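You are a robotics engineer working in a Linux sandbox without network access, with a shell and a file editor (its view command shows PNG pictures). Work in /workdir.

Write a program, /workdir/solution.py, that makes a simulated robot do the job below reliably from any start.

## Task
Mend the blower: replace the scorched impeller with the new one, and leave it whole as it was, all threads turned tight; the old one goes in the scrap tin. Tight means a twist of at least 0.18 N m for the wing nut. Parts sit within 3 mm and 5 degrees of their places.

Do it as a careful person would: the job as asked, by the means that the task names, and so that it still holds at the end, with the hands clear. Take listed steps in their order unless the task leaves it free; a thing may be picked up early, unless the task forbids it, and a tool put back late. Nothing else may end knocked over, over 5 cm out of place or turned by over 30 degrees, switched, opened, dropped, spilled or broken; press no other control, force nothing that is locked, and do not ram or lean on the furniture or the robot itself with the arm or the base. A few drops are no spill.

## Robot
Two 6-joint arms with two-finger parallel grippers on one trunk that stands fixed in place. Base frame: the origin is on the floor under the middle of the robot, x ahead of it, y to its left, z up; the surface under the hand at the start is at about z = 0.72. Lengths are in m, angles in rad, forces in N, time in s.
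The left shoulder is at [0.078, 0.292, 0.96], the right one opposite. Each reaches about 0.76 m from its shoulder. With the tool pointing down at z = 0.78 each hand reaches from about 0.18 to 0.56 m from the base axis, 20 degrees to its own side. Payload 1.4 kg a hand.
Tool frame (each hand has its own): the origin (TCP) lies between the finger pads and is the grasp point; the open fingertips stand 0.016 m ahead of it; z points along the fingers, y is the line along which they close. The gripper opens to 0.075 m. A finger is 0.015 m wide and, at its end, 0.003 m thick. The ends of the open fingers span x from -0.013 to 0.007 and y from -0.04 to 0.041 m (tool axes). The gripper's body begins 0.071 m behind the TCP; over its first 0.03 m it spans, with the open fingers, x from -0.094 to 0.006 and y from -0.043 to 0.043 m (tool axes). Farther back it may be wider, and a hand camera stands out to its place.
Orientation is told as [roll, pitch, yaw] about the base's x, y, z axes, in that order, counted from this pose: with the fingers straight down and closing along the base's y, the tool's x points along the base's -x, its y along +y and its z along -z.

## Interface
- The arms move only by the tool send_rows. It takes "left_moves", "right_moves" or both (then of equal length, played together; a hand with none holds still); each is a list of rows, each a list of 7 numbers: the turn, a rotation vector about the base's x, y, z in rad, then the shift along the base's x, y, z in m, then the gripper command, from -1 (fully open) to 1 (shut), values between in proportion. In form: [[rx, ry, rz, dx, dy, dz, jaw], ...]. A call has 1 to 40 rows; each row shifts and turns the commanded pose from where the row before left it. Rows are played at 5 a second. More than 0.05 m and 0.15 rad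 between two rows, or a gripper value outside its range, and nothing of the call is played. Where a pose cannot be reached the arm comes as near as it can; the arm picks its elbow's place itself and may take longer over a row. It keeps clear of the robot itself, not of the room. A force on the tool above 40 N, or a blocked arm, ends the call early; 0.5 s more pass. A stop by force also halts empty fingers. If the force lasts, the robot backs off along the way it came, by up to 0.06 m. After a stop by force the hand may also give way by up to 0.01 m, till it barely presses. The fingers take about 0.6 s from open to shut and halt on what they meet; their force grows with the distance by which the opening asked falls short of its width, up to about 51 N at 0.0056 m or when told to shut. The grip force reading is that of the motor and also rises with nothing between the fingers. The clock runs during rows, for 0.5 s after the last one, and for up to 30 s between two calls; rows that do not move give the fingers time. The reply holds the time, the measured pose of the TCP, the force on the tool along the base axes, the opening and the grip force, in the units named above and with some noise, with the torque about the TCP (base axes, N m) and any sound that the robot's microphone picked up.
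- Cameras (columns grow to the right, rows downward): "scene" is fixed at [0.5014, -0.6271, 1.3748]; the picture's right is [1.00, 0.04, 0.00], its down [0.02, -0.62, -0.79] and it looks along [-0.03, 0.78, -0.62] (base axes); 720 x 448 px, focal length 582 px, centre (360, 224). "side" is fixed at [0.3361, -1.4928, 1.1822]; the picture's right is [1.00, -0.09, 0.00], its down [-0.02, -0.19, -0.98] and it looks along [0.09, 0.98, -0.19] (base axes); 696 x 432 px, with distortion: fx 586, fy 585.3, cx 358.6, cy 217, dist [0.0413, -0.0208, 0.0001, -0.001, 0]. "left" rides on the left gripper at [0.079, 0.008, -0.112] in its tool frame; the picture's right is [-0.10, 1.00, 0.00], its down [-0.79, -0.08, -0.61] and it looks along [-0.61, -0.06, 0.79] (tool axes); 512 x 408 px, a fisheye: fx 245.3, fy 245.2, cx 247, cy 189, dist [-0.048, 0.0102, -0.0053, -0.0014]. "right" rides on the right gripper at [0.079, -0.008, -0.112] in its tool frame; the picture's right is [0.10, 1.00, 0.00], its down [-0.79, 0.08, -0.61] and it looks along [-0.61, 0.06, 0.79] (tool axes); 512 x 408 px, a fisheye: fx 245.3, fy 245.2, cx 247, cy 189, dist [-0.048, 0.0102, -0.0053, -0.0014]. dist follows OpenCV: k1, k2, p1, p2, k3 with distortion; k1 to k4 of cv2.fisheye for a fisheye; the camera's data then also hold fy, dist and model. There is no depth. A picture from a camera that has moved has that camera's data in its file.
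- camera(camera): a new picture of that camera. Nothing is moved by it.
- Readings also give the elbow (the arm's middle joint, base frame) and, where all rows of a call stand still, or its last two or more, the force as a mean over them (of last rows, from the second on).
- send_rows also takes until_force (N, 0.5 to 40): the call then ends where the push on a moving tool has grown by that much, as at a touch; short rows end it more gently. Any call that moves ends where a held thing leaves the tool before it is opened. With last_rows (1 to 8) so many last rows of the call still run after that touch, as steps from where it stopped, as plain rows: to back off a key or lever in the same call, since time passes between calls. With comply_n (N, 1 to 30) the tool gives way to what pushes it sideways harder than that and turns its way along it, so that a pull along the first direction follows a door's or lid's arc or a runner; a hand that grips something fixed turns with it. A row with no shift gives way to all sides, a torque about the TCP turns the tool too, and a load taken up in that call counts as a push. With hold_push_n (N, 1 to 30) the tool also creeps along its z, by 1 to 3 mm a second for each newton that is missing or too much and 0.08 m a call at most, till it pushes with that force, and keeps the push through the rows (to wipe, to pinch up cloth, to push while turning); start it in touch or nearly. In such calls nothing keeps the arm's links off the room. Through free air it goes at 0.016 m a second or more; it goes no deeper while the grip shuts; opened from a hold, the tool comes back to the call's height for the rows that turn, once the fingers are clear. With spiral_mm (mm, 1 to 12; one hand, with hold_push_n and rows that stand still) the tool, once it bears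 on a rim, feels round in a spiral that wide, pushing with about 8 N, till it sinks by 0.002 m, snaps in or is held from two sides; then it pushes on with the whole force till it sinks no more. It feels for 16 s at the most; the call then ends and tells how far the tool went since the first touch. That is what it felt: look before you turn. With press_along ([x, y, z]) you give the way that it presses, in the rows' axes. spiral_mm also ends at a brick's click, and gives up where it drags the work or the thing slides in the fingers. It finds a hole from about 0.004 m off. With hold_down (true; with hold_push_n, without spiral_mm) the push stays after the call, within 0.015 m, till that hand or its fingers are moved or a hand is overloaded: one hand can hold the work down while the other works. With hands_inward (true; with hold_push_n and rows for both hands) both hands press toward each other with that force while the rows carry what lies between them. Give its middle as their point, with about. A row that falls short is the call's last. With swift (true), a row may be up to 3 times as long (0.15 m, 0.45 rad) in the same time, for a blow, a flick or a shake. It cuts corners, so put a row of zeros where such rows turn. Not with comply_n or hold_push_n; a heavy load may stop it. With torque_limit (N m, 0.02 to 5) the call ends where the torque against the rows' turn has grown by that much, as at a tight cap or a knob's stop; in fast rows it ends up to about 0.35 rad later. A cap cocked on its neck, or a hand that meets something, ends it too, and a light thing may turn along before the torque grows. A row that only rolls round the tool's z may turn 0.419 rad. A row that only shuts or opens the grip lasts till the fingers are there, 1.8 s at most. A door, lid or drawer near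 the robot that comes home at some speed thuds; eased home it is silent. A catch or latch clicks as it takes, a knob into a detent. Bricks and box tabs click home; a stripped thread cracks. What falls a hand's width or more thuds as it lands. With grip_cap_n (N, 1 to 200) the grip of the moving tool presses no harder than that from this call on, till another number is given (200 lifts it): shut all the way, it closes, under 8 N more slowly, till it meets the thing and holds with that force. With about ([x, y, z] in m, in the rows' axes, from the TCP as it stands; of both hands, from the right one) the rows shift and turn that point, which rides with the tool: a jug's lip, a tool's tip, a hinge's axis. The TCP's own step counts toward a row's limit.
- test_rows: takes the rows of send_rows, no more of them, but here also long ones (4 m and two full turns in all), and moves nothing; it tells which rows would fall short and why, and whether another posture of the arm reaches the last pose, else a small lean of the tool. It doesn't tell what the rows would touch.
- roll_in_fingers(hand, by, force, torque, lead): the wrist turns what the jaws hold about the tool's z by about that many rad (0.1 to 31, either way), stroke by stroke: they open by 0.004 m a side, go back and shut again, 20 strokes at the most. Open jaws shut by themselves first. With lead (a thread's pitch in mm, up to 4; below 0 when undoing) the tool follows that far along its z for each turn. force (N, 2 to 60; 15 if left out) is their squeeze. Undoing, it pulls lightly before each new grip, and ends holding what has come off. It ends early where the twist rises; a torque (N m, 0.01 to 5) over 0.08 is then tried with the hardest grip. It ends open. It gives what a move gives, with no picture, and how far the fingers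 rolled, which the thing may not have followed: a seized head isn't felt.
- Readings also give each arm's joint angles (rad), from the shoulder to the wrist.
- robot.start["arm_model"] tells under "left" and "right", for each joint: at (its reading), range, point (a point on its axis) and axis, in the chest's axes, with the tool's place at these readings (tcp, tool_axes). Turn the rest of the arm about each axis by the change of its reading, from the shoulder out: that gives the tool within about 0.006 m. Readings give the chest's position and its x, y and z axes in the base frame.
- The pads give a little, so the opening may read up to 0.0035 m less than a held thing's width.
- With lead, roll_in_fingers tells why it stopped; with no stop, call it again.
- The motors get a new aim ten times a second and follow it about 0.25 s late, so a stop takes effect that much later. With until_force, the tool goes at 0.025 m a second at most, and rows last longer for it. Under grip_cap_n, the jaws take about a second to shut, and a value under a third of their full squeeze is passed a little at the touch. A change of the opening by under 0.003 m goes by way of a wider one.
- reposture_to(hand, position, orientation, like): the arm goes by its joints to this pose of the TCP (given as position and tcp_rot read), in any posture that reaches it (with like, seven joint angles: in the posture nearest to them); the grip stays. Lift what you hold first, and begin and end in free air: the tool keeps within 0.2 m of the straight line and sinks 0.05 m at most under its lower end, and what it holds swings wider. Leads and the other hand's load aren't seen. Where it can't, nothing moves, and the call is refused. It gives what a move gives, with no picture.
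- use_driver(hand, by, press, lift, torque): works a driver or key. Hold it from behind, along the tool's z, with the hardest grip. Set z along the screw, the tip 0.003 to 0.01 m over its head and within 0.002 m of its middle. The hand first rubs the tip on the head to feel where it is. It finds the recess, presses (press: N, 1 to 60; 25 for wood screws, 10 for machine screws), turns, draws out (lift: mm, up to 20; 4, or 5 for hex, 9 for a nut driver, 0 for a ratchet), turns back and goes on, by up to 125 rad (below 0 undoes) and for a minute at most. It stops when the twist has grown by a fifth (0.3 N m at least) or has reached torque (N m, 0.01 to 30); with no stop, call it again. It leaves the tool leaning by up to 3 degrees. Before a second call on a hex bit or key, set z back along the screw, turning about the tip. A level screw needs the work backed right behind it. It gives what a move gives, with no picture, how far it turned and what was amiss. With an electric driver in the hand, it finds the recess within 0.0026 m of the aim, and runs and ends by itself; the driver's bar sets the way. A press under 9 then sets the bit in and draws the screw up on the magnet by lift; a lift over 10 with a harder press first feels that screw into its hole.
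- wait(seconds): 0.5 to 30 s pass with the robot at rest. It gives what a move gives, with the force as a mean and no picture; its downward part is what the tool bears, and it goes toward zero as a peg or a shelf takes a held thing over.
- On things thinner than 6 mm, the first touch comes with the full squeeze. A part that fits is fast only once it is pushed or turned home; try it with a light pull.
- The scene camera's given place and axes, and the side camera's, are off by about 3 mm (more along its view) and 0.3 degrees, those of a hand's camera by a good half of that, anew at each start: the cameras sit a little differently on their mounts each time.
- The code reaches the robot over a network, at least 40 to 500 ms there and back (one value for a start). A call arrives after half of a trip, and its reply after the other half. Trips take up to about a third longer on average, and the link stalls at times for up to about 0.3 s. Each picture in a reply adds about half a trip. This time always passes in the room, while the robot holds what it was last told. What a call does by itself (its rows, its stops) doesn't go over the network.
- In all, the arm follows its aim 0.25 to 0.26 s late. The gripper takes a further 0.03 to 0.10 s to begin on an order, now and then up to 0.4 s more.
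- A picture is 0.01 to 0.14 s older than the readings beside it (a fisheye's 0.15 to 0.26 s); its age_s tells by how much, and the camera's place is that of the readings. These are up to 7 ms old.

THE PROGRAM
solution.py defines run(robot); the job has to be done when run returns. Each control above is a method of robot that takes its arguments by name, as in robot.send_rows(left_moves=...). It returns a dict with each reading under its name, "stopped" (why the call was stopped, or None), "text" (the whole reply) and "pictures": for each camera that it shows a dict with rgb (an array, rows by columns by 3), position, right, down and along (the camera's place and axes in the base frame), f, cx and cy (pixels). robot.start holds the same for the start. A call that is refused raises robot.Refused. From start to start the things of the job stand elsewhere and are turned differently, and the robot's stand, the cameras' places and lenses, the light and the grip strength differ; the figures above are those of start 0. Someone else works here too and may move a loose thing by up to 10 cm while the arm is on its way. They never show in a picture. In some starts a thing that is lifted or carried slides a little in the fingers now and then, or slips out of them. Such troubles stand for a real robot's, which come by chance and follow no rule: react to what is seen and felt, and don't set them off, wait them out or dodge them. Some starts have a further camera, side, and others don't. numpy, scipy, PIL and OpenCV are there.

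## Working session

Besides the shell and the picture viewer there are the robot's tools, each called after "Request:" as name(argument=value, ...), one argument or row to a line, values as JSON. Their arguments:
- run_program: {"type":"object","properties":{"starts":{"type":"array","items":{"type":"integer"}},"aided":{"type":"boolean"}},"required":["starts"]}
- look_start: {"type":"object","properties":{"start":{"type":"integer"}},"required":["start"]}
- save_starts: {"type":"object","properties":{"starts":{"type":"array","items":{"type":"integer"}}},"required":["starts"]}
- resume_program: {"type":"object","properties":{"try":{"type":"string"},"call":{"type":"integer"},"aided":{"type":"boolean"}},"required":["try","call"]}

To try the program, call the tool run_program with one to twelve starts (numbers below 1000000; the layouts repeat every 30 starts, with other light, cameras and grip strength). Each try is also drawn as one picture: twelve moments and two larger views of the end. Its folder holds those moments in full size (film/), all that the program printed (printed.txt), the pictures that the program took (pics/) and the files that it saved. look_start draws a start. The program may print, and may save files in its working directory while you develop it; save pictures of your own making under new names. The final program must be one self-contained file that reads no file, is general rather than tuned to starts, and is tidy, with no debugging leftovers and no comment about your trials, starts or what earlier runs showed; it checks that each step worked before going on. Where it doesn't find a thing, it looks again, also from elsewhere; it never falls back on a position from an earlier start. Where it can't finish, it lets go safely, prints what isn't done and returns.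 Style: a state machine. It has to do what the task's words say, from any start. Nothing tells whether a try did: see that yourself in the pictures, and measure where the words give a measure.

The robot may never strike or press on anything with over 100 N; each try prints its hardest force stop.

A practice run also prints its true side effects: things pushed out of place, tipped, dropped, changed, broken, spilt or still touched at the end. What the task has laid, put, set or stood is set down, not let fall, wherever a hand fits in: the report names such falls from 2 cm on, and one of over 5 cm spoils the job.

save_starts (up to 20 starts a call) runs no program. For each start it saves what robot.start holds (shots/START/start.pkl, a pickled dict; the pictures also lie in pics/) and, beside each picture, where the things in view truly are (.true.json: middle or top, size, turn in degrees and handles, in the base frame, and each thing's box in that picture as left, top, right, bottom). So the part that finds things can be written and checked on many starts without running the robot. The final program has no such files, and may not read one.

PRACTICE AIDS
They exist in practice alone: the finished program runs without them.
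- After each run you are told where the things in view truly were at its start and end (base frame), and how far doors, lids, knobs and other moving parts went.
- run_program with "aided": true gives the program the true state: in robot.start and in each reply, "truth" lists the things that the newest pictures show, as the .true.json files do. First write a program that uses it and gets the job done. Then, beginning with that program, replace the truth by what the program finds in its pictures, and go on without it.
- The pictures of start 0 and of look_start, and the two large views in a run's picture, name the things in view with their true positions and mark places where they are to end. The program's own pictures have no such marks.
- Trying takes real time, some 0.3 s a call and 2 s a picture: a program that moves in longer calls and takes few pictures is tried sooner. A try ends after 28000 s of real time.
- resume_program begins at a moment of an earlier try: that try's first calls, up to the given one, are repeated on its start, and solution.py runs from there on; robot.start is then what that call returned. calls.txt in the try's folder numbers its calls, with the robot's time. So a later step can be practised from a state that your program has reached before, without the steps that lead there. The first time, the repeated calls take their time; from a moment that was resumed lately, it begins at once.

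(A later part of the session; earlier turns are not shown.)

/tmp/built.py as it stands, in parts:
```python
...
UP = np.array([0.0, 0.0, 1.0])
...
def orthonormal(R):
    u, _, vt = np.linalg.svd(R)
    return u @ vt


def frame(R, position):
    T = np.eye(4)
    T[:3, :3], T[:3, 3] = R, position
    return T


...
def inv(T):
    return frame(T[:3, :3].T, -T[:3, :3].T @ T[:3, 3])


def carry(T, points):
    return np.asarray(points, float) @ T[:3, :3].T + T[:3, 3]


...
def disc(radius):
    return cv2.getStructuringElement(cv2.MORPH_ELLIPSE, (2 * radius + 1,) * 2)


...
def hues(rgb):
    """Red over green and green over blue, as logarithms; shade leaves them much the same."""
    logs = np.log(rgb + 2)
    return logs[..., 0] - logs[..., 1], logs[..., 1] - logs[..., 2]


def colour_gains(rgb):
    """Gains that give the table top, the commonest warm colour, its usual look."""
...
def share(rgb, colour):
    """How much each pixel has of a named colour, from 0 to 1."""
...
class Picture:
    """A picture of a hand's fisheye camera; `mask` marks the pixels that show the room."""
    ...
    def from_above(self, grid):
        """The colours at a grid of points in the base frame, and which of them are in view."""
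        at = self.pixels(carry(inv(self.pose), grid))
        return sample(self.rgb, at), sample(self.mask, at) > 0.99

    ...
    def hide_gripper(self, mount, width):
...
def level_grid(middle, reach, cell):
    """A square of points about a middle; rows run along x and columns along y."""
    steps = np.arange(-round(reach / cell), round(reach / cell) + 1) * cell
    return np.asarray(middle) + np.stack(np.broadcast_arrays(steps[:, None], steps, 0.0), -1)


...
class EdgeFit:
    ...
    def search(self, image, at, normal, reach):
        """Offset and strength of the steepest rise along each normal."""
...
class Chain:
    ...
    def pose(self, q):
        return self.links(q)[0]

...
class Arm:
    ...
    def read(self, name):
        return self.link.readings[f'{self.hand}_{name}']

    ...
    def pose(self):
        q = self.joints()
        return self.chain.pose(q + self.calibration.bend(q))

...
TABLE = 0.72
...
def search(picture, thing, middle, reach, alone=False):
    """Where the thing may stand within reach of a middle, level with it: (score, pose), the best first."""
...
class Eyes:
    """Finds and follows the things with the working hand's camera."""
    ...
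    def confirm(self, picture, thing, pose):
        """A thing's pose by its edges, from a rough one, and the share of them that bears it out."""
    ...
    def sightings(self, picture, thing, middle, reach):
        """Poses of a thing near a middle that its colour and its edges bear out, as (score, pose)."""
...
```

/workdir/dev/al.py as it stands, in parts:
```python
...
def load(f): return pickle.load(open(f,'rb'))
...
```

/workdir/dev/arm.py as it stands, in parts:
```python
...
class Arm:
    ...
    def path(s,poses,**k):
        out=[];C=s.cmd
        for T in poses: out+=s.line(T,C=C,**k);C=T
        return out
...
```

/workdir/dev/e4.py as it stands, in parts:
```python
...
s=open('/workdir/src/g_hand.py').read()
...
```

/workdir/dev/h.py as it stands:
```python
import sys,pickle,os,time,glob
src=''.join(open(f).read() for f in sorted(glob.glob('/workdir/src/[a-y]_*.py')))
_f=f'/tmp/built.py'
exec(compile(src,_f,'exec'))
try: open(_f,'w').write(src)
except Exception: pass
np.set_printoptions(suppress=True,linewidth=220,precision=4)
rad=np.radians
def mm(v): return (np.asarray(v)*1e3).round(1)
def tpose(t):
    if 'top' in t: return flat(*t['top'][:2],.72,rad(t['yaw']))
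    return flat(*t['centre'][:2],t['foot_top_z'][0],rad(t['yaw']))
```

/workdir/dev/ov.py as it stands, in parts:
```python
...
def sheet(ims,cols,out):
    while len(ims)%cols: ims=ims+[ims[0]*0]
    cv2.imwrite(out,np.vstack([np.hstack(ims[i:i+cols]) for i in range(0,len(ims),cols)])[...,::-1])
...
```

View /tmp/o.png

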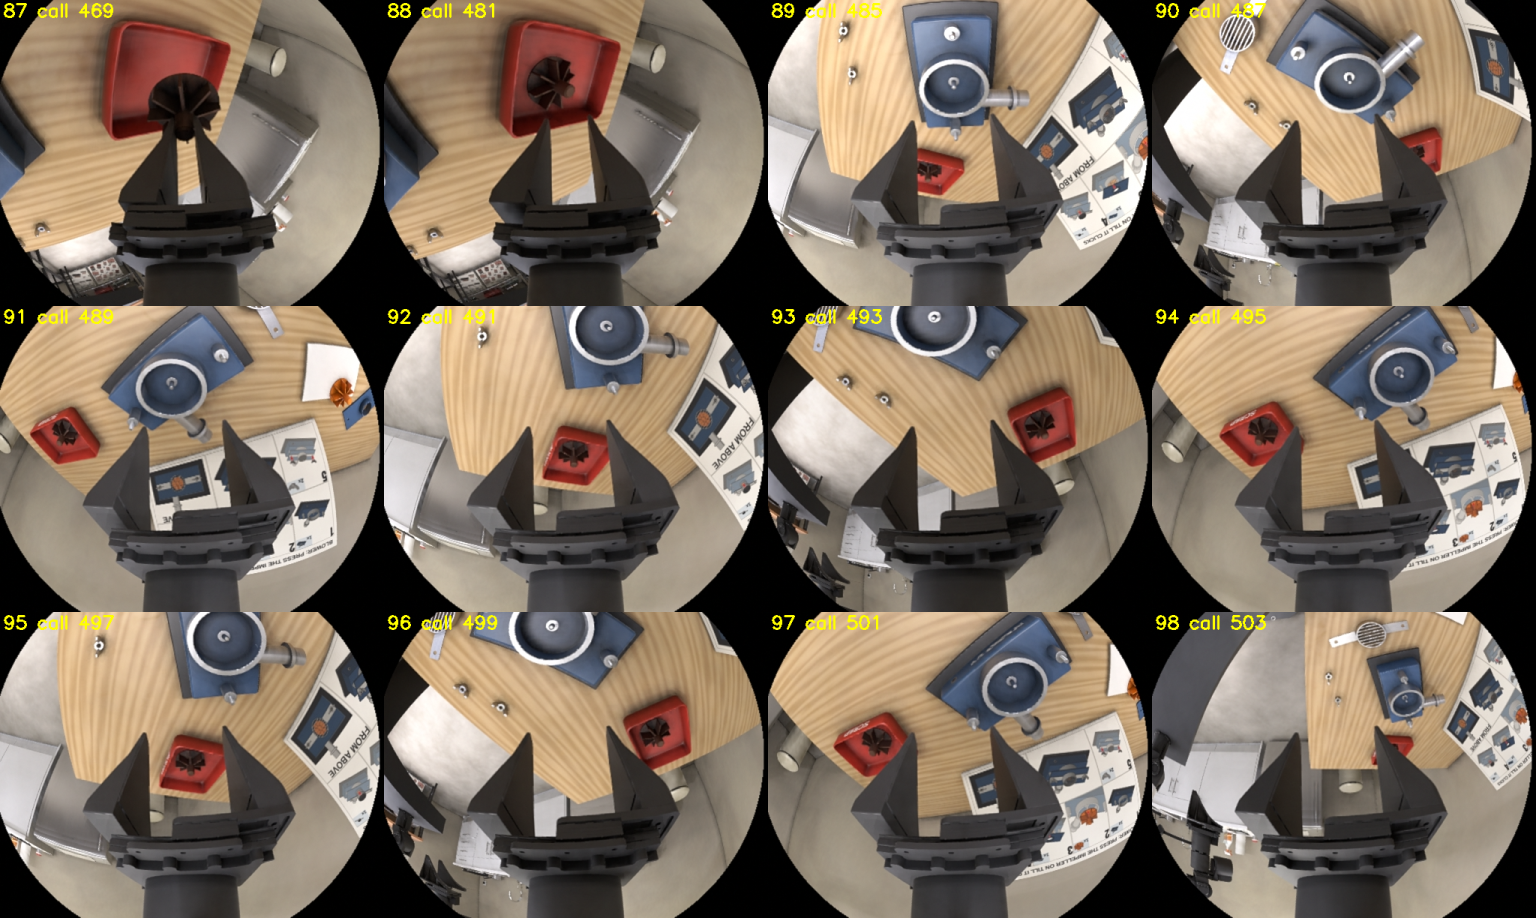

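```bash
cd /workdir/dev; cat > tin1.py <<'E'
from ov import *
import json
def pics(run):
    d='/workdir/runs/'+run+'/pics/';return sorted(glob.glob(d+'*_left.png'),key=lambda f:int(os.path.basename(f).split('_')[0]))
def rgb(f): return cv2.imread(f)[...,::-1]
def pic(f,gains):
    m=json.load(open(f[:-3]+'json'));return Picture(dict(m,rgb=rgb(f)),gains)
def scrap_pics(run):
    fs=pics(run);g=colour_gains(np.float32(rgb(fs[0])))
    reds=[share(np.float32(rgb(f)[::4,::4])*g,'red').mean() for f in fs]
    return fs,g,reds
if __name__=='__main__':
    print(json.load(open(pics('051_start95')[88][:-3]+'json')))
    out={}
    for run in sorted(os.path.basename(d) for d in glob.glob('/workdir/runs/0[2-5]*') if os.path.isdir(d+'/pics')):
        if len(pics(run))<80: continue
        fs,g,reds=scrap_pics(run);big=[i for i,r in enumerate(reds) if r>.025]
        print(run,len(fs),big,[round(reds[i],3) for i in big[-3:]])
        if big: out[run]=(big,g)
    pickle.dump(out,open('/tmp/tin.pkl','wb'))
E
python tin1.py | cut -c1-420
```

```text
{'position': [0.6561, 0.1763, 0.9068], 'right': [0.6351, -0.3635, 0.6815], 'down': [-0.7646, -0.4212, 0.4878], 'along': [0.1098, -0.831, -0.5455], 'f': 245.3, 'cx': 247.0, 'cy': 189.0, 'fy': 245.2, 'dist': [-0.048, 0.0102, -0.0053, -0.0014], 'model': 'fisheye', 'age_s': 0.239}
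020_start12 137 [76, 77, 78] [np.float32(0.076), np.float32(0.072), np.float32(0.074)]
020_start15 138 [27, 28, 29, 30, 31, 32, 33, 34, 35, 36, 37, 38, 39, 76, 77] [np.float32(0.029), np.float32(0.078), np.float32(0.073)]
021_start13 179 [26, 27, 28, 29, 30, 31, 32, 33, 34, 35, 36, 37, 38, 39, 40, 41, 42, 43, 44, 45, 46, 47, 48, 49, 87, 88, 89] [np.float32(0.065), np.float32(0.062), np.float32(0.061)]
021_start14 239 [9, 10, 23, 26, 27, 28, 29, 30, 31, 32, 33, 34, 35, 36, 37, 38, 59, 60, 61, 62, 65, 66, 67, 68, 75, 81, 82, 94, 95, 96, 101, 102, 103, 126, 127, 128, 129, 130, 131, 132, 133, 134, 135, 136, 137, 138, 139, 140, 141, 142, 143, 144, 145, 148, 149, 150, 151, 152, 153, 154, 155, 156, 157, 158, 159, 160, 161, 162, 163, 164, 165, 166, 167, 168, 169, 171, 172, 173, 174, 175, 176, 177, 178, 179, 180, 181, 182,
021_start16 160 [9, 23, 27, 28, 29, 30, 31, 32, 33, 34, 35, 36, 37, 38, 39, 40, 41, 42, 43, 44, 45, 46, 47, 48, 49, 50, 73, 75, 78, 79, 80, 96, 102, 103] [np.float32(0.083), np.float32(0.073), np.float32(0.066)]
021_start21 195 [75, 76] [np.float32(0.082), np.float32(0.07)]
021_start22 115 [26, 27, 28, 29, 30, 31, 32, 33, 34, 35, 36, 37, 38, 75, 76] [np.float32(0.033), np.float32(0.087), np.float32(0.073)]
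021_start23 138 [76, 77] [np.float32(0.064), np.float32(0.061)]
021_start24 217 [23, 24, 25, 37, 56, 107, 108, 189, 190, 191, 192, 193, 194, 195, 196, 197, 198, 199, 200, 201, 202, 203, 204, 205, 206, 207, 208, 209, 210, 211, 212, 213, 214, 215, 216] [np.float32(0.031), np.float32(0.032), np.float32(0.031)]
021_start25 124 [27, 28, 29, 30, 31, 32, 33, 34, 35, 36, 37, 38, 39, 60, 66, 76, 77] [np.float32(0.027), np.float32(0.073), np.float32(0.07)]
021_start26 134 [23, 24, 25, 75, 76] [np.float32(0.026), np.float32(0.077), np.float32(0.067)]
021_start27 112 [9, 44, 45, 46, 47, 48, 49, 50, 51, 52, 53, 54, 55, 56, 57, 58, 59, 60, 61, 62, 63, 64, 65, 66, 67, 68, 69, 72, 73, 74, 75, 78, 79, 80, 81, 88, 89, 110, 111] [np.float32(0.075), np.float32(0.026), np.float32(0.025)]
021_start28 138 [9, 23, 24, 26, 27, 28, 29, 30, 31, 32, 33, 34, 35, 36, 37, 38, 75, 76, 124, 125, 126, 127, 128, 129, 130, 131, 132, 133, 134, 135, 136, 137] [np.float32(0.029), np.float32(0.03), np.float32(0.029)]
021_start29 139 [36, 37, 38, 76, 77, 78, 79] [np.float32(0.067), np.float32(0.054), np.float32(0.055)]
022_start30 157 [9, 26, 27, 28, 29, 30, 31, 32, 33, 34, 35, 36, 37, 38, 39, 40, 41, 42, 43, 44, 45, 46, 47, 48, 49, 50, 71, 72, 73, 74, 77, 78, 79, 80, 87, 88] [np.float32(0.025), np.float32(0.066), np.float32(0.059)]
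022_start31 146 [23, 24, 25, 26, 27, 28, 29, 30, 31, 32, 33, 34, 35, 36, 37, 38, 39, 40, 41, 42, 43, 44, 45, 46, 49, 86, 87] [np.float32(0.026), np.float32(0.087), np.float32(0.072)]
022_start32 135 [23, 24, 25, 26, 39, 76, 77] [np.float32(0.028), np.float32(0.076), np.float32(0.062)]
022_start33 162 [51, 72, 73, 74, 75, 78, 79, 80, 81, 88, 89, 134, 135, 137, 138, 139, 140, 141, 142, 143, 144, 145, 146, 147, 148, 150, 151, 152, 153, 155, 156, 157, 158, 159, 161] [np.float32(0.026), np.float32(0.025), np.float32(0.026)]
022_start34 149 [9, 26, 27, 28, 29, 30, 31, 32, 33, 34, 35, 36, 37, 38, 59, 60, 61, 68, 69, 70, 71, 74, 75, 76, 77, 84, 85, 86, 135, 136, 137, 138, 139, 140, 141, 142, 143, 144, 145, 146, 147, 148] [np.float32(0.038), np.float32(0.037), np.float32(0.038)]
022_start35 158 [10, 50, 71, 72, 74, 77, 78, 80, 87, 88, 132, 133, 134, 135, 136, 137, 138, 139, 140, 141, 142, 143, 144, 145, 146, 147, 148, 149, 150, 151, 152, 153, 154, 155, 156, 157] [np.float32(0.029), np.float32(0.029), np.float32(0.029)]
022_start36 135 [26, 27, 28, 29, 30, 31, 32, 33, 34, 35, 36, 37, 75, 76] [np.float32(0.026), np.float32(0.078), np.float32(0.075)]
022_start37 140 [27, 28, 29, 30, 31, 32, 33, 34, 35, 36, 37, 38, 39, 60, 66, 76, 77, 126, 127, 128, 129, 130, 131, 132, 133, 134, 135, 136, 137, 138, 139] [np.float32(0.028), np.float32(0.029), np.float32(0.029)]
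022_start38 136 [76, 77] [np.float32(0.082), np.float32(0.068)]
022_start39 144 [26, 27, 28, 29, 30, 31, 32, 33, 34, 35, 36, 37, 38, 59, 60, 62, 65, 66, 68, 75, 76, 77, 82, 85, 130, 131, 132, 133, 134, 135, 136, 137, 138, 139, 140, 141, 142, 143] [np.float32(0.035), np.float32(0.036), np.float32(0.035)]
022_start40 138 [9, 26, 27, 28, 29, 30, 31, 32, 33, 34, 35, 36, 37, 38, 59, 62, 65, 75, 76, 124, 125, 126, 127, 128, 129, 130, 131, 132, 133, 134, 135, 136, 137] [np.float32(0.031), np.float32(0.03), np.float32(0.031)]
022_start41 112 [52, 55, 56, 60, 64, 71, 83, 86, 95, 105, 108, 109, 110, 111] [np.float32(0.037), np.float32(0.041), np.float32(0.045)]
023_start42 135 [76, 77] [np.float32(0.078), np.float32(0.066)]
023_start43 162 [27, 28, 29, 30, 31, 32, 33, 34, 35, 36, 37, 38, 39, 40, 41, 42, 43, 44, 45, 46, 47, 48, 49, 50, 89, 90] [np.float32(0.036), np.float32(0.073), np.float32(0.064)]
023_start44 138 [9, 10, 27, 28, 29, 30, 31, 32, 33, 34, 35, 36, 37, 38, 39, 60, 61, 62, 63, 66, 67, 68, 69, 76, 77, 89, 90, 91, 92, 93, 98, 99, 100, 124, 125, 126, 127, 128, 129, 130, 131, 132, 133, 134, 135, 136, 137] [np.float32(0.047), np.float32(0.047), np.float32(0.047)]
023_start45 146 [32, 38, 75, 76, 133, 136, 137, 138, 139, 140, 141, 142, 143, 144, 145] [np.float32(0.025), np.float32(0.025), np.float32(0.025)]
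023_start46 162 [9, 23, 24, 28, 29, 30, 31, 32, 33, 34, 35, 36, 37, 38, 39, 40, 41, 42, 43, 44, 45, 46, 47, 48, 49, 50, 51, 74, 75, 76, 77, 80, 81, 83, 90, 91] [np.float32(0.026), np.float32(0.079), np.float32(0.068)]
023_start47 159 [23, 24, 25, 26, 27, 28, 29, 30, 31, 32, 33, 34, 35, 36, 37, 38, 39, 40, 41, 42, 43, 44, 45, 46, 47, 48, 49, 88, 89] [np.float32(0.031), np.float32(0.055), np.float32(0.048)]
023_start48 138 [70, 71, 76, 77, 86] [np.float32(0.076), np.float32(0.07), np.float32(0.028)]
023_start49 161 [52, 73, 74, 75, 76, 79, 80, 81, 82, 89, 90, 102, 103, 104, 109, 110, 111, 134, 135, 136, 137, 138, 139, 140, 141, 142, 143, 144, 145, 146, 147, 148, 149, 150, 151, 152, 153, 154, 155, 156, 157, 158, 159, 160] [np.float32(0.028), np.float32(0.027), np.float32(0.025)]
023_start50 135 [27, 28, 29, 30, 31, 32, 33, 34, 35, 36, 37, 38, 39, 76, 77, 121, 122, 123, 124, 125, 126, 127, 128, 129, 130, 131, 132, 133, 134] [np.float32(0.031), np.float32(0.031), np.float32(0.031)]
023_start51 146 [76, 77] [np.float32(0.073), np.float32(0.063)]
023_start52 103 [39, 40, 41, 42, 43, 44, 45, 46, 47, 51, 52, 53, 54, 55, 56, 57, 58, 62, 63, 64, 65, 66, 67, 68, 69, 73, 74, 75, 76, 77, 78, 79, 80, 84, 85, 86, 87, 88, 89, 90, 91, 95, 96, 97, 98, 99, 100, 101, 102] [np.float32(0.034), np.float32(0.033), np.float32(0.033)]
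023_start53 135 [23, 24, 25, 38, 75, 76] [np.float32(0.026), np.float32(0.084), np.float32(0.067)]
024_start54 240 [23, 24, 25, 54, 94, 95, 156, 157, 158, 159, 160, 161, 162, 163, 164, 165, 166, 167, 168, 169, 170] [np.float32(0.03), np.float32(0.03), np.float32(0.031)]
024_start55 143 [26, 27, 28, 29, 30, 31, 32, 33, 34, 35, 36, 37, 38, 66, 72, 82, 83, 129, 130, 131, 132, 133, 134, 135, 136, 137, 138, 139, 140, 141, 142] [np.float32(0.029), np.float32(0.029), np.float32(0.029)]
024_start56 136 [23, 24, 25, 38, 75, 76] [np.float32(0.025), np.float32(0.072), np.float32(0.066)]
024_start57 160 [9, 41, 44, 45, 46, 47, 48, 49, 50, 51, 52, 53, 54, 55, 56, 57, 58, 59, 60, 61, 62, 63, 64, 65, 66, 67, 68, 69, 70, 71, 73, 78, 79, 80, 81, 82, 84, 89, 90, 91, 92, 93, 95, 105, 119, 120, 121, 122, 123, 124, 125, 130, 131, 132, 133, 134, 136, 141, 142, 143, 144, 145, 147, 152, 153, 154, 155, 156, 158] [np.float32(0.03), np.float32(0.03), np.float32(0.031)]
024_start58 138 [9, 23, 24, 27, 28, 29, 30, 31, 32, 33, 34, 35, 36, 37, 38, 39, 76, 77, 123, 124, 125, 126, 127, 128, 129, 130, 131, 132, 133, 134, 135, 136, 137] [np.float32(0.03), np.float32(0.03), np.float32(0.03)]
024_start59 159 [40, 77, 78, 79] [np.float32(0.069), np.float32(0.058), np.float32(0.057)]
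024_start60 170 [26, 27, 28, 29, 30, 31, 32, 33, 34, 35, 36, 37, 38, 39, 40, 41, 42, 43, 44, 45, 46, 47, 48, 49, 50, 72, 73, 74, 75, 78, 79, 80, 81, 88, 89] [np.float32(0.026), np.float32(0.082), np.float32(0.069)]
024_start61 158 [23, 24, 25, 26, 27, 28, 29, 30, 31, 32, 33, 34, 35, 36, 37, 38, 39, 40, 41, 42, 43, 44, 45, 46, 47, 48, 49, 87, 88] [np.float32(0.037), np.float32(0.075), np.float32(0.066)]
024_start62 141 [23, 24, 25, 38, 75, 80, 81, 82, 83, 129] [np.float32(0.052), np.float32(0.043), np.float32(0.025)]
024_start63 163 [51, 73, 74, 75, 78, 79, 80, 81, 88, 89, 162] [np.float32(0.07), np.float32(0.067), np.float32(0.025)]
024_start64 144 [9, 27, 28, 29, 30, 31, 32, 33, 34, 35, 36, 37, 38, 39, 60, 61, 62, 63, 66, 67, 68, 69, 76, 77, 99, 106, 130, 131, 132, 133, 134, 135, 136, 137, 138, 139, 140, 141, 142, 143] [np.float32(0.04), np.float32(0.039), np.float32(0.039)]
024_start65 169 [10, 51, 72, 73, 75, 78, 79, 81, 88, 89, 143, 144, 145, 146, 147, 148, 149, 150, 151, 152, 153, 154, 155, 156, 157, 158, 159, 160, 161, 162, 163, 164, 165, 166, 167, 168] [np.float32(0.031), np.float32(0.03), np.float32(0.03)]
025_start54 166 [23, 24, 25, 51, 89, 90, 139, 140, 141, 142, 143, 144, 145, 146, 147, 148, 149, 150, 151, 152, 153, 154, 155, 156, 157, 158, 159, 160, 161, 162, 163, 164, 165] [np.float32(0.031), np.float32(0.03), np.float32(0.031)]
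025_start55 140 [27, 28, 29, 30, 31, 32, 33, 34, 35, 36, 37, 38, 39, 40, 62, 65, 68, 78, 79, 126, 127, 128, 129, 130, 131, 132, 133, 134, 135, 136, 137, 138, 139] [np.float32(0.029), np.float32(0.029), np.float32(0.029)]
025_start57 167 [9, 41, 45, 46, 47, 48, 49, 50, 51, 52, 53, 54, 55, 56, 57, 58, 59, 60, 61, 62, 63, 64, 65, 66, 67, 68, 69, 70, 71, 74, 75, 76, 77, 80, 81, 82, 83, 90, 91, 119, 120, 121] [np.float32(0.027), np.float32(0.027), np.float32(0.027)]
025_start59 136 [39, 76, 77, 122, 123, 125, 126, 127, 128, 129, 130, 131, 132, 133, 134, 135] [np.float32(0.026), np.float32(0.026), np.float32(0.026)]
028_start30 145 [26, 27, 28, 29, 30, 31, 32, 33, 34, 35, 36, 37, 38, 39, 40, 41, 42, 43, 44, 45, 46, 47, 48, 49, 50, 72, 73, 74, 105] [np.float32(0.026), np.float32(0.026), np.float32(0.026)]
028_start31 169 [23, 24, 25, 26, 27, 28, 29, 30, 31, 32, 33, 34, 35, 36, 44, 105, 106, 107, 109, 115, 116, 117, 126, 127, 128, 137, 138, 139, 150, 151, 162, 163, 164] [np.float32(0.027), np.float32(0.031), np.float32(0.025)]
028_start32 139 [9, 23, 24, 25, 26, 39] [np.float32(0.029), np.float32(0.028), np.float32(0.028)]
028_start33 199 [52, 73, 74, 75, 76, 89, 90, 91, 92, 113, 116, 117, 128, 143, 158, 162, 173, 188] [np.float32(0.025), np.float32(0.026), np.float32(0.026)]
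028_start34 186 [9, 27, 28, 29, 30, 31, 32, 33, 34, 35, 36, 37, 38, 39, 60, 61, 62, 63, 76, 77, 78, 79, 100, 102, 103, 104, 114, 115, 116, 117, 118, 119, 130, 132, 133, 134, 144, 145, 147, 148, 149, 159, 160, 162, 163, 164, 174, 175, 177, 178, 179] [np.float32(0.027), np.float32(0.03), np.float32(0.026)]
028_start35 147 [10, 51, 73, 74, 76, 104] [np.float32(0.027), np.float32(0.026), np.float32(0.027)]
028_start36 136 [26, 27, 28, 29, 30, 31, 32, 33, 34, 35, 36, 37, 71, 78, 112, 114, 121, 123, 130] [np.float32(0.025), np.float32(0.029), np.float32(0.025)]
028_start37 124 [26, 27, 28, 29, 30, 31, 32, 33, 34, 35, 36, 37, 38, 60] [np.float32(0.036), np.float32(0.033), np.float32(0.027)]
028_start38 179 [117, 118, 120, 126, 127] [np.float32(0.031), np.float32(0.069), np.float32(0.064)]
028_start39 98 [27, 28, 29, 30, 31, 32, 33, 34, 35, 36, 37, 38, 39, 60, 61, 63, 70, 84, 97] [np.float32(0.033), np.float32(0.026), np.float32(0.028)]
028_start40 206 [9, 26, 27, 28, 29, 30, 31, 32, 33, 34, 35, 36, 37, 38, 39, 62, 78, 101, 102, 103, 105, 113, 114, 115, 116, 117, 118, 119, 123, 124, 125] [np.float32(0.025), np.float32(0.026), np.float32(0.027)]
028_start41 158 [50, 81, 82, 89, 99, 133, 142, 151] [np.float32(0.031), np.float32(0.03), np.float32(0.03)]
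030_start66 137 [26, 27, 28, 29, 30, 31, 32, 33, 34, 35, 36, 37, 76, 77] [np.float32(0.027), np.float32(0.07), np.float32(0.075)]
030_start67 134 [26, 27, 28, 29, 30, 31, 32, 33, 34, 35, 36, 37, 38, 59, 65, 75, 76, 120, 121, 122, 123, 124, 125, 126, 127, 128, 129, 130, 131, 132, 133] [np.float32(0.03), np.float32(0.029), np.float32(0.029)]
030_start68 135 [75, 76] [np.float32(0.057), np.float32(0.056)]
030_start69 134 [10, 26, 27, 28, 29, 30, 31, 32, 33, 34, 35, 36, 37, 38, 59, 60, 61, 62, 65, 66, 68, 75, 76, 120, 121, 122, 123, 124, 125, 126, 127, 128, 129, 130, 131, 132, 133] [np.float32(0.038), np.float32(0.037), np.float32(0.038)]
030_start70 139 [9, 27, 28, 29, 30, 31, 32, 33, 34, 35, 36, 37, 38, 39, 40, 62, 63, 65, 68, 69, 71, 78, 79, 125, 126, 127, 128, 129, 130, 131, 132, 133, 134, 135, 136, 137, 138] [np.float32(0.03), np.float32(0.03), np.float32(0.029)]
030_start71 190 [23, 50, 83, 86, 88, 90, 91, 92, 93, 109, 112, 113, 166, 167, 169, 170, 171, 172, 173, 174, 175, 176, 177, 178, 179, 180, 181, 182, 183, 184, 185, 186, 187, 188, 189] [np.float32(0.033), np.float32(0.034), np.float32(0.033)]
030_start72 136 [76, 77] [np.float32(0.074), np.float32(0.074)]
030_start73 162 [26, 27, 28, 29, 30, 31, 32, 33, 34, 35, 36, 37, 38, 39, 40, 41, 42, 43, 44, 45, 46, 47, 48, 49, 50, 51, 90, 91] [np.float32(0.036), np.float32(0.075), np.float32(0.064)]
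030_start74 145 [9, 10, 23, 27, 28, 29, 30, 31, 32, 33, 34, 35, 36, 37, 38, 39, 60, 61, 62, 63, 66, 67, 68, 69, 76, 77, 89, 90, 91, 96, 97, 98, 99, 100, 101, 102, 103, 104, 105, 106, 107, 108, 131, 132, 133, 134, 135, 136, 137, 138, 139, 140, 141, 142, 143, 144] [np.float32(0.046), np.float32(0.046), np.float32(0.046)]
030_start75 137 [31, 32, 33, 36, 37, 38, 39, 76, 77, 125, 126, 127, 128, 129, 130, 131, 132, 133, 134, 135, 136] [np.float32(0.026), np.float32(0.025), np.float32(0.025)]
030_start76 161 [9, 23, 28, 29, 30, 31, 32, 33, 34, 35, 36, 37, 38, 39, 40, 41, 42, 43, 44, 45, 46, 47, 48, 49, 50, 51, 73, 74, 80, 89, 90] [np.float32(0.025), np.float32(0.082), np.float32(0.067)]
030_start77 160 [23, 24, 25, 26, 27, 28, 29, 30, 31, 32, 33, 34, 35, 36, 37, 38, 39, 40, 41, 42, 43, 44, 45, 46, 47, 48, 50, 88, 89] [np.float32(0.029), np.float32(0.064), np.float32(0.055)]
032_start101 200 [50, 83, 84, 101, 102, 164, 165, 166, 167, 168, 169, 170, 171, 172, 173, 174, 175, 176, 177, 178, 179, 180, 181, 182, 183, 184, 185, 186, 187, 188, 189] [np.float32(0.032), np.float32(0.032), np.float32(0.032)]
032_start131 192 [50, 83, 84, 98, 100, 101, 102, 125, 128, 159, 160, 161, 162, 163, 164, 165, 166, 167, 168, 169, 170, 171, 172, 173, 174, 175, 176, 177, 178, 179, 180, 181, 188, 189, 190] [np.float32(0.029), np.float32(0.03), np.float32(0.03)]
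032_start71 205 [49, 102, 103, 104, 110, 111, 133, 134, 135, 136, 167, 168, 169, 170, 171, 172, 173, 174, 175, 176, 177, 178, 179, 180, 181, 182, 183, 184, 186, 187, 188, 189, 190, 191, 192, 193, 194] [np.float32(0.033), np.float32(0.034), np.float32(0.034)]
032_start96 152 [23, 24, 25, 26, 27, 28, 29, 30, 31, 32, 33, 34, 35, 36, 37, 75, 76] [np.float32(0.028), np.float32(0.07), np.float32(0.075)]
033_start120 245 [9, 35, 36, 37, 39, 40, 46, 47, 48, 49, 50, 51, 52, 53, 54, 55, 56, 57, 58, 59, 60, 61, 62, 63, 64, 65, 66, 67, 68, 89, 90, 91, 92, 95, 96, 97, 98, 105, 106, 226, 227, 229, 230, 240, 241, 242] [np.float32(0.029), np.float32(0.029), np.float32(0.027)]
033_start122 221 [24, 25, 26, 27, 28, 34, 37, 38, 39, 53, 91, 92, 137, 219, 220] [np.float32(0.025), np.float32(0.025), np.float32(0.027)]
033_start123 256 [33, 34, 35, 38, 68, 89, 90, 91, 92, 95, 96, 97, 98, 105, 106, 151, 152, 153, 154, 155, 156, 157, 158, 159, 160, 161, 162, 163, 164, 165, 166, 167, 168, 169, 170, 171, 172, 173, 174, 175, 176, 179, 181, 184, 185, 186, 188, 236, 239, 242] [np.float32(0.026), np.float32(0.026), np.float32(0.026)]
033_start125 246 [10, 32, 33, 34, 35, 38, 68, 89, 90, 92, 95, 96, 98, 105, 106, 150, 151, 152, 153, 154, 155, 156, 157, 158, 159, 160, 161, 162, 163, 164, 165, 166, 167, 168, 169, 170, 171, 172, 173, 174, 175, 176, 212, 213, 214, 215, 216, 217, 227, 229, 230, 233, 234, 235] [np.float32(0.027), np.float32(0.029), np.float32(0.031)]
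033_start126 217 [24, 25, 26, 27, 28, 35, 36, 37, 38, 42, 43, 44, 45, 46, 47, 48, 49, 50, 51, 52, 91, 92, 185, 186, 187, 188, 189, 190, 191, 192, 197, 201, 202, 203, 204, 205, 206, 207, 212, 213, 214, 215] [np.float32(0.028), np.float32(0.027), np.float32(0.026)]
033_start133 193 [32, 33, 35, 36, 42, 43, 44, 45, 46, 47, 48, 49, 50, 51, 52, 53, 54, 55, 56, 57, 58, 59, 60, 61, 62, 63, 101, 102] [np.float32(0.036), np.float32(0.066), np.float32(0.056)]
033_start140 216 [35, 36, 37, 43, 44, 45, 46, 47, 48, 49, 50, 51, 52, 53, 54, 91, 92, 136, 137, 138, 139, 140, 141, 142, 143, 144, 145, 146, 147, 148, 149, 192, 193, 194, 195, 197, 198, 199, 200, 201, 206, 207, 208, 209, 210, 211, 212, 213, 214, 215] [np.float32(0.035), np.float32(0.038), np.float32(0.036)]
033_start161 285 [26, 27, 28, 29, 30, 31, 34, 38, 39, 40, 41, 64, 110, 112, 113, 114, 119, 127, 135, 160, 161, 163, 194, 195, 196, 197, 198, 199, 200, 201, 202, 203, 204, 205, 206, 207, 208, 209, 210, 211, 212, 213, 214, 215, 216, 217, 218, 219, 262, 263, 264, 265, 266, 269, 275, 276, 277, 278, 279] [np.float32(0.029), np.float32(0.032), np.float32(0.034)]
033_start191 287 [28, 29, 30, 31, 32, 33, 36, 40, 41, 42, 43, 66, 115, 116, 121, 154, 155, 157, 192, 193, 194, 195, 196, 197, 198, 199, 200, 201, 202, 203, 204, 205, 206, 207, 208, 209, 210, 211, 212, 213, 214, 215, 216, 217, 259, 260, 261, 262, 263, 265, 266, 267, 268, 271, 277, 278, 279, 280, 281] [np.float32(0.029), np.float32(0.031), np.float32(0.034)]
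033_start221 264 [28, 29, 30, 31, 32, 33, 36, 40, 41, 42, 43, 66, 97, 98, 115, 116, 172, 173, 174, 175, 176, 177, 178, 179, 180, 181, 182, 183, 184, 185, 186, 187, 188, 189, 190, 191, 192, 193, 194, 195, 196, 197, 242, 243, 244, 247, 255, 256, 257, 258] [np.float32(0.029), np.float32(0.03), np.float32(0.031)]
034_start133 83 [] []
035_start133 95 [] []
037_start78 142 [72, 73, 78, 79, 87] [np.float32(0.067), np.float32(0.064), np.float32(0.025)]
037_start79 160 [10, 52, 73, 74, 75, 76, 79, 80, 81, 82, 89, 90, 102, 103, 104, 109, 110, 134, 135, 136, 137, 138, 139, 140, 141, 142, 143, 144, 145, 146, 147, 148, 149, 150, 151, 152, 153, 154, 155, 156, 157, 158, 159] [np.float32(0.026), np.float32(0.027), np.float32(0.027)]
037_start80 136 [26, 27, 28, 29, 30, 31, 32, 33, 34, 35, 36, 37, 38, 76, 77, 121, 122, 123, 124, 125, 126, 127, 128, 129, 130, 131, 132, 133, 134, 135] [np.float32(0.031), np.float32(0.03), np.float32(0.03)]
037_start81 136 [76, 77] [np.float32(0.073), np.float32(0.064)]
037_start82 135 [27, 28, 29, 30, 31, 32, 33, 34, 35, 36, 37, 38, 39] [np.float32(0.039), np.float32(0.037), np.float32(0.034)]
037_start83 135 [76, 77] [np.float32(0.069), np.float32(0.063)]
037_start84 172 [23, 24, 25, 50, 87, 88, 144, 145, 146, 147, 148, 149, 150, 151, 152, 153, 154, 155, 156, 157, 158, 159, 160, 161, 162, 163, 164, 165, 166, 167, 168, 169, 170, 171] [np.float32(0.032), np.float32(0.032), np.float32(0.032)]
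037_start85 137 [26, 27, 28, 29, 30, 31, 32, 33, 34, 35, 36, 37, 38, 60, 66, 76, 77, 121, 122, 123, 124, 125, 126, 127, 128, 129, 130, 131, 132, 133, 134, 135, 136] [np.float32(0.028), np.float32(0.028), np.float32(0.028)]
037_start86 136 [23, 24, 25, 38, 76, 77] [np.float32(0.026), np.float32(0.084), np.float32(0.07)]
037_start87 163 [9, 42, 45, 46, 47, 48, 49, 50, 51, 52, 53, 54, 55, 56, 57, 58, 59, 60, 61, 62, 63, 64, 65, 66, 67, 68, 69, 72, 73, 74, 75, 78, 79, 80, 81, 88, 89, 101, 102, 109, 115, 116] [np.float32(0.025), np.float32(0.028), np.float32(0.027)]
037_start88 135 [9, 23, 27, 28, 29, 30, 31, 32, 33, 34, 35, 36, 37, 38, 39, 76, 77, 121, 122, 123, 124, 125, 126, 127, 128, 129, 130, 131, 132, 133, 134] [np.float32(0.029), np.float32(0.028), np.float32(0.028)]
037_start89 136 [39, 76, 77, 123, 124, 125, 126, 127, 128, 129, 130, 131, 132, 133, 134, 135] [np.float32(0.026), np.float32(0.026), np.float32(0.026)]
051_start100 136 [26, 27, 28, 29, 30, 31, 32, 33, 34, 35, 36, 37, 38, 59, 62, 65, 75, 76, 122, 123, 124, 125, 126, 127, 128, 129, 130, 131, 132, 133, 134, 135] [np.float32(0.029), np.float32(0.029), np.float32(0.029)]
051_start102 138 [78, 79] [np.float32(0.07), np.float32(0.07)]
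051_start82 135 [26, 27, 28, 29, 30, 31, 32, 33, 34, 35, 36, 37, 38, 76, 77, 121, 122, 124, 125, 126, 127, 128, 129, 130, 131, 132, 133, 134] [np.float32(0.029), np.float32(0.03), np.float32(0.03)]
051_start90 159 [9, 10, 26, 27, 28, 29, 30, 31, 32, 33, 34, 35, 36, 37, 38, 39, 40, 41, 42, 43, 44, 45, 46, 47, 48, 49, 50, 71, 72, 73, 74, 77, 78, 79, 80, 87, 88] [np.float32(0.027), np.float32(0.081), np.float32(0.065)]
051_start91 164 [23, 24, 25, 26, 27, 28, 29, 30, 31, 32, 33, 34, 35, 36, 37, 38, 39, 40, 41, 42, 43, 44, 45, 46, 47, 48, 49, 88, 89] [np.float32(0.037), np.float32(0.086), np.float32(0.07)]
051_start92 135 [23, 24, 25, 38, 76, 77] [np.float32(0.028), np.float32(0.077), np.float32(0.062)]
051_start93 159 [51, 72, 73, 74, 75, 78, 79, 80, 81, 88, 89, 133, 134, 135, 136, 137, 138, 139, 140, 141, 142, 143, 144, 145, 146, 147, 148, 149, 150, 151, 152, 153, 154, 155, 156, 157, 158] [np.float32(0.026), np.float32(0.026), np.float32(0.026)]
051_start94 139 [9, 28, 29, 30, 31, 32, 33, 34, 35, 36, 37, 38, 39, 40, 61, 62, 63, 64, 67, 68, 69, 70, 77, 78, 90, 91, 92, 98, 123, 124, 125, 126, 127, 128, 129, 130, 131, 132, 133, 134, 135, 136, 137, 138] [np.float32(0.041), np.float32(0.041), np.float32(0.042)]
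051_start95 179 [10, 50, 71, 74, 77, 78, 87, 88, 93] [np.float32(0.072), np.float32(0.075), np.float32(0.025)]
051_start97 138 [26, 27, 28, 29, 30, 31, 32, 33, 34, 35, 36, 37, 38, 60, 63, 66, 76, 77, 123, 124, 125, 126, 127, 128, 129, 130, 131, 132, 133, 134, 135, 136, 137] [np.float32(0.028), np.float32(0.029), np.float32(0.028)]
051_start98 136 [76, 77] [np.float32(0.074), np.float32(0.065)]
051_start99 146 [10, 27, 28, 29, 30, 31, 32, 33, 34, 35, 36, 37, 38, 39, 60, 61, 63, 66, 67, 69, 76, 77, 82, 85, 130, 131, 132, 133, 134, 135, 136, 137, 138, 139, 140, 141, 142, 143, 144, 145] [np.float32(0.036), np.float32(0.036), np.float32(0.036)]
```

```bash
cd /workdir/dev; cat > tin2.py <<'E'
from tin1 import *
from multiprocessing import Pool
D=pickle.load(open('/tmp/tin.pkl','rb'))
class A: calibration=None
E=Eyes(A())
def prep(f,g):
    p=pic(f,g)
    mount=frame(np.array([[-.10,1,0],[-.79,-.08,-.61],[-.61,-.06,.79]]).T,[.079,.008,-.112]);mount[:3,:3]=orthonormal(mount[:3,:3]);p.hide_gripper(mount,.03)
    tcp=(p.pose@inv(mount))[:3,3];s=E.sightings(p,E.tin,np.r_[tcp[:2],TABLE],.15)
    return p,(s[0][1] if s else None)
def one(run):
    big,g=D[run];fs=pics(run);b=[i for i in big if share(np.float32(rgb(fs[i])[::4,::4])*g,'red').mean()>.052]
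    if len(b)<2 or b[-1]-b[-2]>1: return None
    p,T=prep(fs[b[-1]],g)
    if T is None: return run,None
    r=search(p,E.old,T[:3,3]+.004*UP,.05)
    c=E.confirm(p,E.old,r[0][1])[0] if r else 0
    return run,(fs[b[-1]],g,T,round(r[0][0],2) if r else 0,round(c,2))
if __name__=='__main__':
    R=[r for r in Pool(8).map(one,list(D)) if r];pickle.dump(R,open('/tmp/tin2.pkl','wb'))
    print(len(R),'no tin',[r for r,x in R if x is None])
    R=[(r,x) for r,x in R if x]
    print('score',sorted((x[3],r[1:3]+'/'+r[9:]) for r,x in R)[:12],np.median([x[3] for r,x in R]))
    print('borne',[(float(a),b) for a,b in sorted((x[4],r[1:3]+'/'+r[9:]) for r,x in R)[:12]],np.median([x[4] for r,x in R]))
E
nproc; time python tin2.py
```

```text
2
98 no tin ['028_start34', '030_start70']
score [(0, '22/39'), (0.29, '51/95'), (0.3, '51/99'), (0.31, '22/34'), (0.31, '30/69'), (0.34, '28/40'), (0.42, '23/48'), (0.43, '22/31'), (0.43, '51/94'), (0.44, '30/77'), (0.44, '37/83'), (0.44, '51/98')] 0.53
borne [(0.0, '22/39'), (0.22, '23/51'), (0.23, '51/99'), (0.24, '24/64'), (0.24, '24/65'), (0.24, '28/40'), (0.24, '32/71'), (0.25, '32/131'), (0.26, '22/34'), (0.26, '33/125'), (0.26, '51/95'), (0.27, '51/91')] 0.555
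real	0m38.280s
user	1m14.053s
sys	0m1.155s
```

```bash
cd /workdir/dev; cat > tin3.py <<'E'
from tin2 import *
R=[(r,x) for r,x in pickle.load(open('/tmp/tin2.pkl','rb')) if x];R.sort(key=lambda a:a[1][3]);ims=[]
for r,(f,g,T,s,c) in R[:8]+R[50:52]:
    p,_=prep(f,g);grid=level_grid([0,0,.018],.09,.18/299);rgb_,seen=p.from_above(carry(T,grid.reshape(-1,3)).reshape(grid.shape))
    a=np.clip(rgb_,0,255).astype(np.uint8).copy();cv2.putText(a,r,(2,14),0,.5,(255,255,0),1)
    red,yel=hues(rgb_)
    b=np.dstack([share(rgb_,'red')*255,share(rgb_,'brown')*255,seen*80]).astype(np.uint8);ims+=[a,b]
    m=rgb_[60:240,60:240].reshape(-1,3);o=np.argsort(m[:,0]);print(r,g.round(2),[m[o[int(q*len(o)):int((q+.02)*len(o))]].mean(0).round().astype(int).tolist() for q in(.03,.12,.2,.4,.7)])
sheet(ims,4,'/tmp/o.png')
E
python tin3.py
```

```text
022_start39 [0.9  0.94 0.92] [[31, 12, 7], [79, 38, 30], [101, 37, 31], [146, 71, 62], [171, 80, 69]]
051_start95 [0.94 0.89 0.81] [[19, 5, 3], [30, 15, 11], [47, 25, 18], [94, 36, 29], [139, 60, 50]]
051_start99 [1.17 1.13 1.07] [[33, 12, 9], [53, 12, 8], [69, 29, 23], [104, 35, 29], [154, 68, 58]]
022_start34 [1.23 1.21 1.21] [[21, 6, 3], [35, 16, 11], [56, 33, 25], [106, 42, 34], [146, 67, 58]]
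030_start69 [1.05 1.14 1.22] [[34, 10, 6], [55, 18, 12], [66, 22, 16], [115, 37, 30], [159, 70, 60]]
028_start40 [0.98 0.94 0.93] [[0, 0, 0], [40, 17, 12], [54, 24, 20], [79, 23, 17], [94, 32, 23]]
023_start48 [1.33 1.35 1.36] [[27, 7, 4], [47, 17, 12], [61, 18, 13], [96, 40, 32], [155, 68, 60]]
022_start31 [1.18 1.23 1.27] [[22, 6, 4], [36, 18, 13], [51, 18, 13], [86, 41, 33], [155, 70, 60]]
024_start56 [1.01 1.01 1.05] [[22, 7, 4], [37, 18, 13], [52, 26, 20], [90, 38, 32], [139, 62, 53]]
024_start58 [1.07 1.2  1.27] [[27, 7, 4], [44, 19, 13], [58, 26, 20], [104, 55, 45], [164, 79, 69]]
```

View /tmp/o.png

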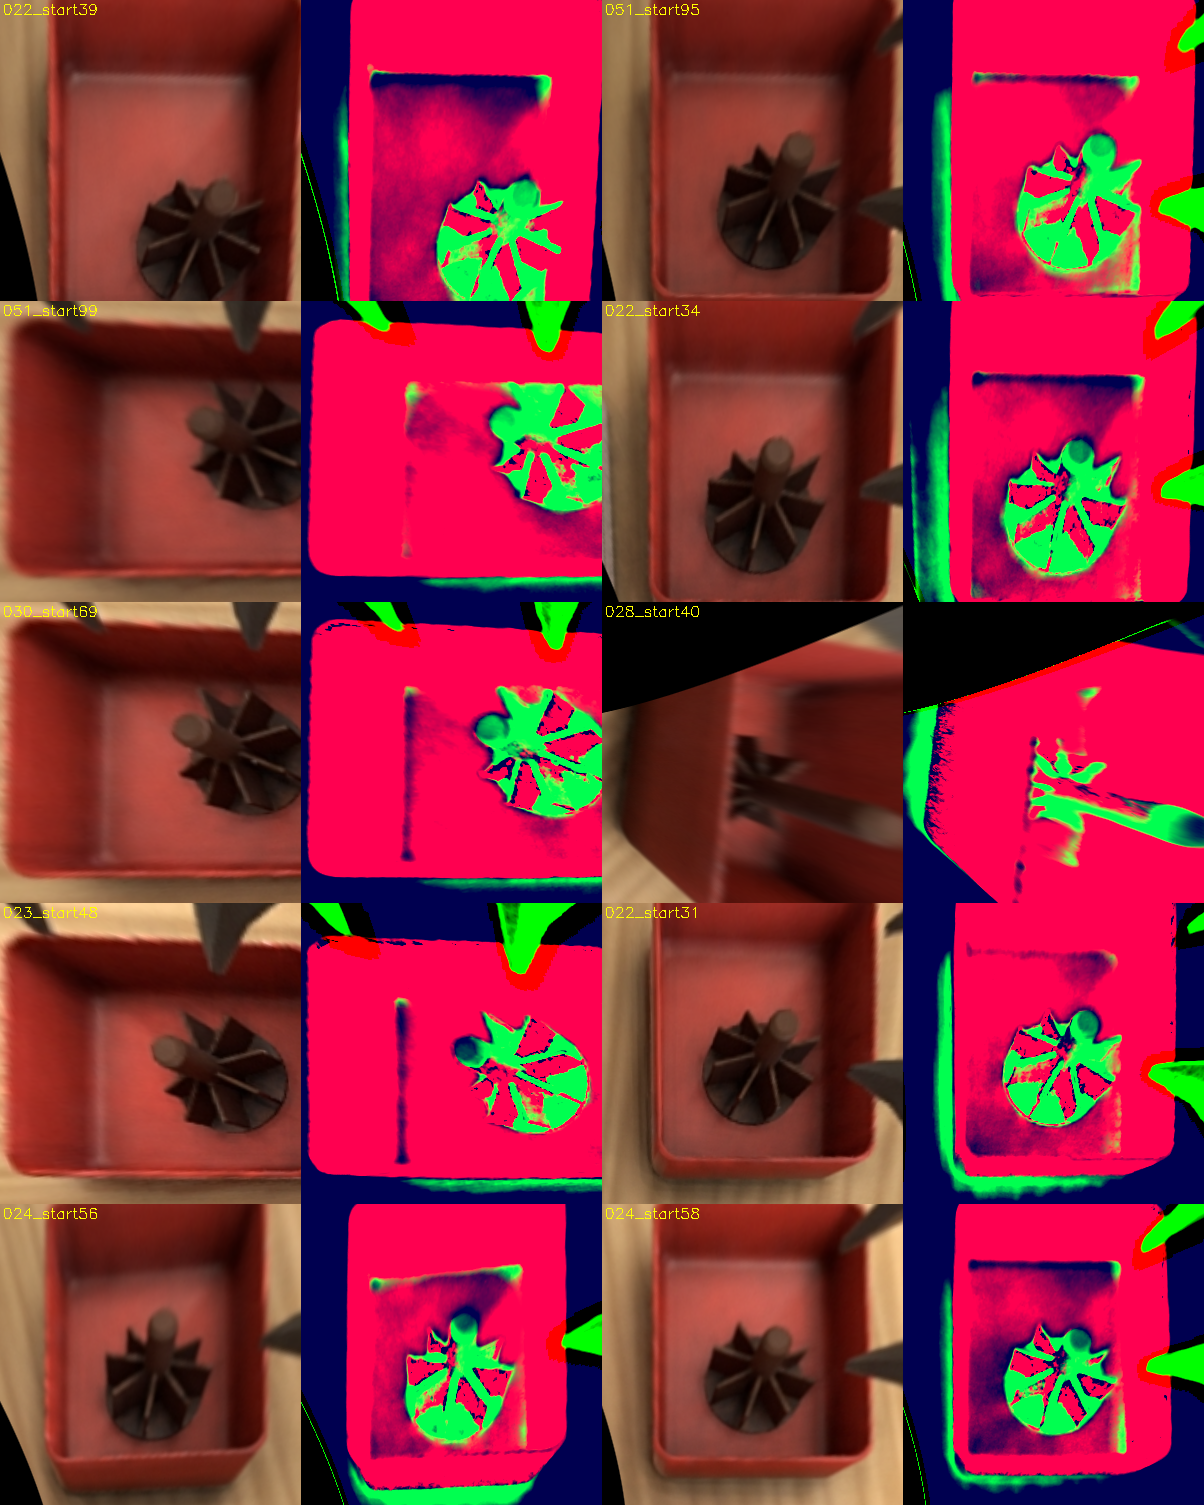

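```bash
cd /workdir/dev; cat > tin4.py <<'E'
from tin2 import *
import re
def crop(p,T):
    grid=level_grid([0,0,.034],.07,.002)[:,7:-7];r,seen=p.from_above(carry(T,grid.reshape(-1,3)).reshape(grid.shape));return r,seen
def two(a):
    run,x=a;big,g=D[run];fs=pics(run);k=fs.index(x[0]);out=[]
    txt=open(f'/workdir/runs/{run}/printed.txt').read() if os.path.exists(f'/workdir/runs/{run}/printed.txt') else ''
    p,T=prep(fs[k],g);out.append((run,k,1,1,*crop(p,T)));mid=np.r_[T[:2,3],TABLE]
    for i in [1,2,3,4,9,10,11,16,17,18,k-12,k-8,k+1,k+2,k+4,k+5,k+6,k+9,k+13,k+16]:
        if not 0<i<len(fs): continue
        p=pic(fs[i],g);mount=frame(orthonormal(np.array([[-.10,1,0],[-.79,-.08,-.61],[-.61,-.06,.79]]).T),[.079,.008,-.112]);p.hide_gripper(mount,.075)
        if not p.from_above(level_grid(mid,.02,.02))[1].all(): continue
        s=E.sightings(p,E.tin,mid,.08)
        if s: out.append((run,i,int(i>k),0,*crop(p,s[0][1])))
    return out
if __name__=='__main__':
    R=[(r,x) for r,x in pickle.load(open('/tmp/tin2.pkl','rb')) if x and r[:3] in('022','023','024','030','037','051')]
    O=sum(Pool(2).map(two,R),[]);pickle.dump(O,open('/tmp/tin4.pkl','wb'));print(len(O))
E
time python tin4.py; cat > tin5.py <<'E'
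from ov import *
O=pickle.load(open('/tmp/tin4.pkl','rb'))
def dark(r,seen,k):
    if seen.mean()<.6: return np.nan
    R=r[...,0];d=np.uint8((R<k*np.percentile(R[seen],80))&seen);return cv2.morphologyEx(d,cv2.MORPH_OPEN,disc(1)).mean()
for k in(.3,.35,.4,.45,.5):
    v=np.array([dark(o[4],o[5],k) for o in O]);pos=np.array([o[2] for o in O])>0;near=np.array([o[3] for o in O])>0
    print(k,'near',np.nanpercentile(v[near],[0,5,50]).round(3),'far+',np.nanpercentile(v[pos&~near],[0,5,20,50]).round(3),'neg',np.nanpercentile(v[~pos],[50,90,97,99,100]).round(3),near.sum(),(pos&~near).sum(),(~pos).sum())
E
python tin5.py
```

```text
571
0.3 near [0.039 0.063 0.098] far+ [0.    0.    0.005 0.052] neg [0.    0.    0.011 0.013 0.016] 64 113 394
0.35 near [0.066 0.089 0.13 ] far+ [0.    0.    0.027 0.087] neg [0.    0.009 0.021 0.025 0.371] 64 113 394
0.4 near [0.115 0.123 0.169] far+ [0.    0.002 0.054 0.116] neg [0.    0.018 0.036 0.056 0.407] 64 113 394
0.45 near [0.141 0.15  0.219] far+ [0.    0.011 0.076 0.136] neg [0.    0.037 0.074 0.1   0.437] 64 113 394
0.5 near [0.164 0.177 0.256] far+ [0.008 0.024 0.09  0.15 ] neg [0.005 0.066 0.12  0.146 0.46 ] 64 113 394
real	1m45.754s
user	3m2.937s
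sys	0m2.156s
```

```bash
cd /workdir/dev; cat >> tin5.py <<'E'
v=np.nan_to_num(np.array([dark(o[4],o[5],.4) for o in O]),nan=-1);ims=[]
neg=[i for i in np.argsort(-v) if not pos[i]][:8];lo=[i for i in np.argsort(v) if pos[i] and v[i]>=0][:24:3]
for i in neg+lo:
    o=O[i];a=cv2.resize(np.clip(o[4]*(.5+.5*o[5][...,None]),0,255).astype(np.uint8),None,fx=3,fy=3);cv2.putText(a,f'{o[0][1:3]}/{o[0][9:]} {o[1]} {v[i]:.2f}',(2,14),0,.45,(255,255,0),1);ims.append(a)
sheet(ims,8,'/tmp/o.png')
print([(o[1],round(float(x),2)) for o,x in zip(O,v) if o[0]=='051_start95'])
E
python tin5.py | tail -1
```

```text
[(88, 0.19), (2, 0.0), (3, 0.0), (9, 0.03), (10, 0.0), (16, 0.0), (18, 0.0), (92, 0.06), (93, 0.05), (94, 0.07), (97, 0.07), (104, 0.16)]
```

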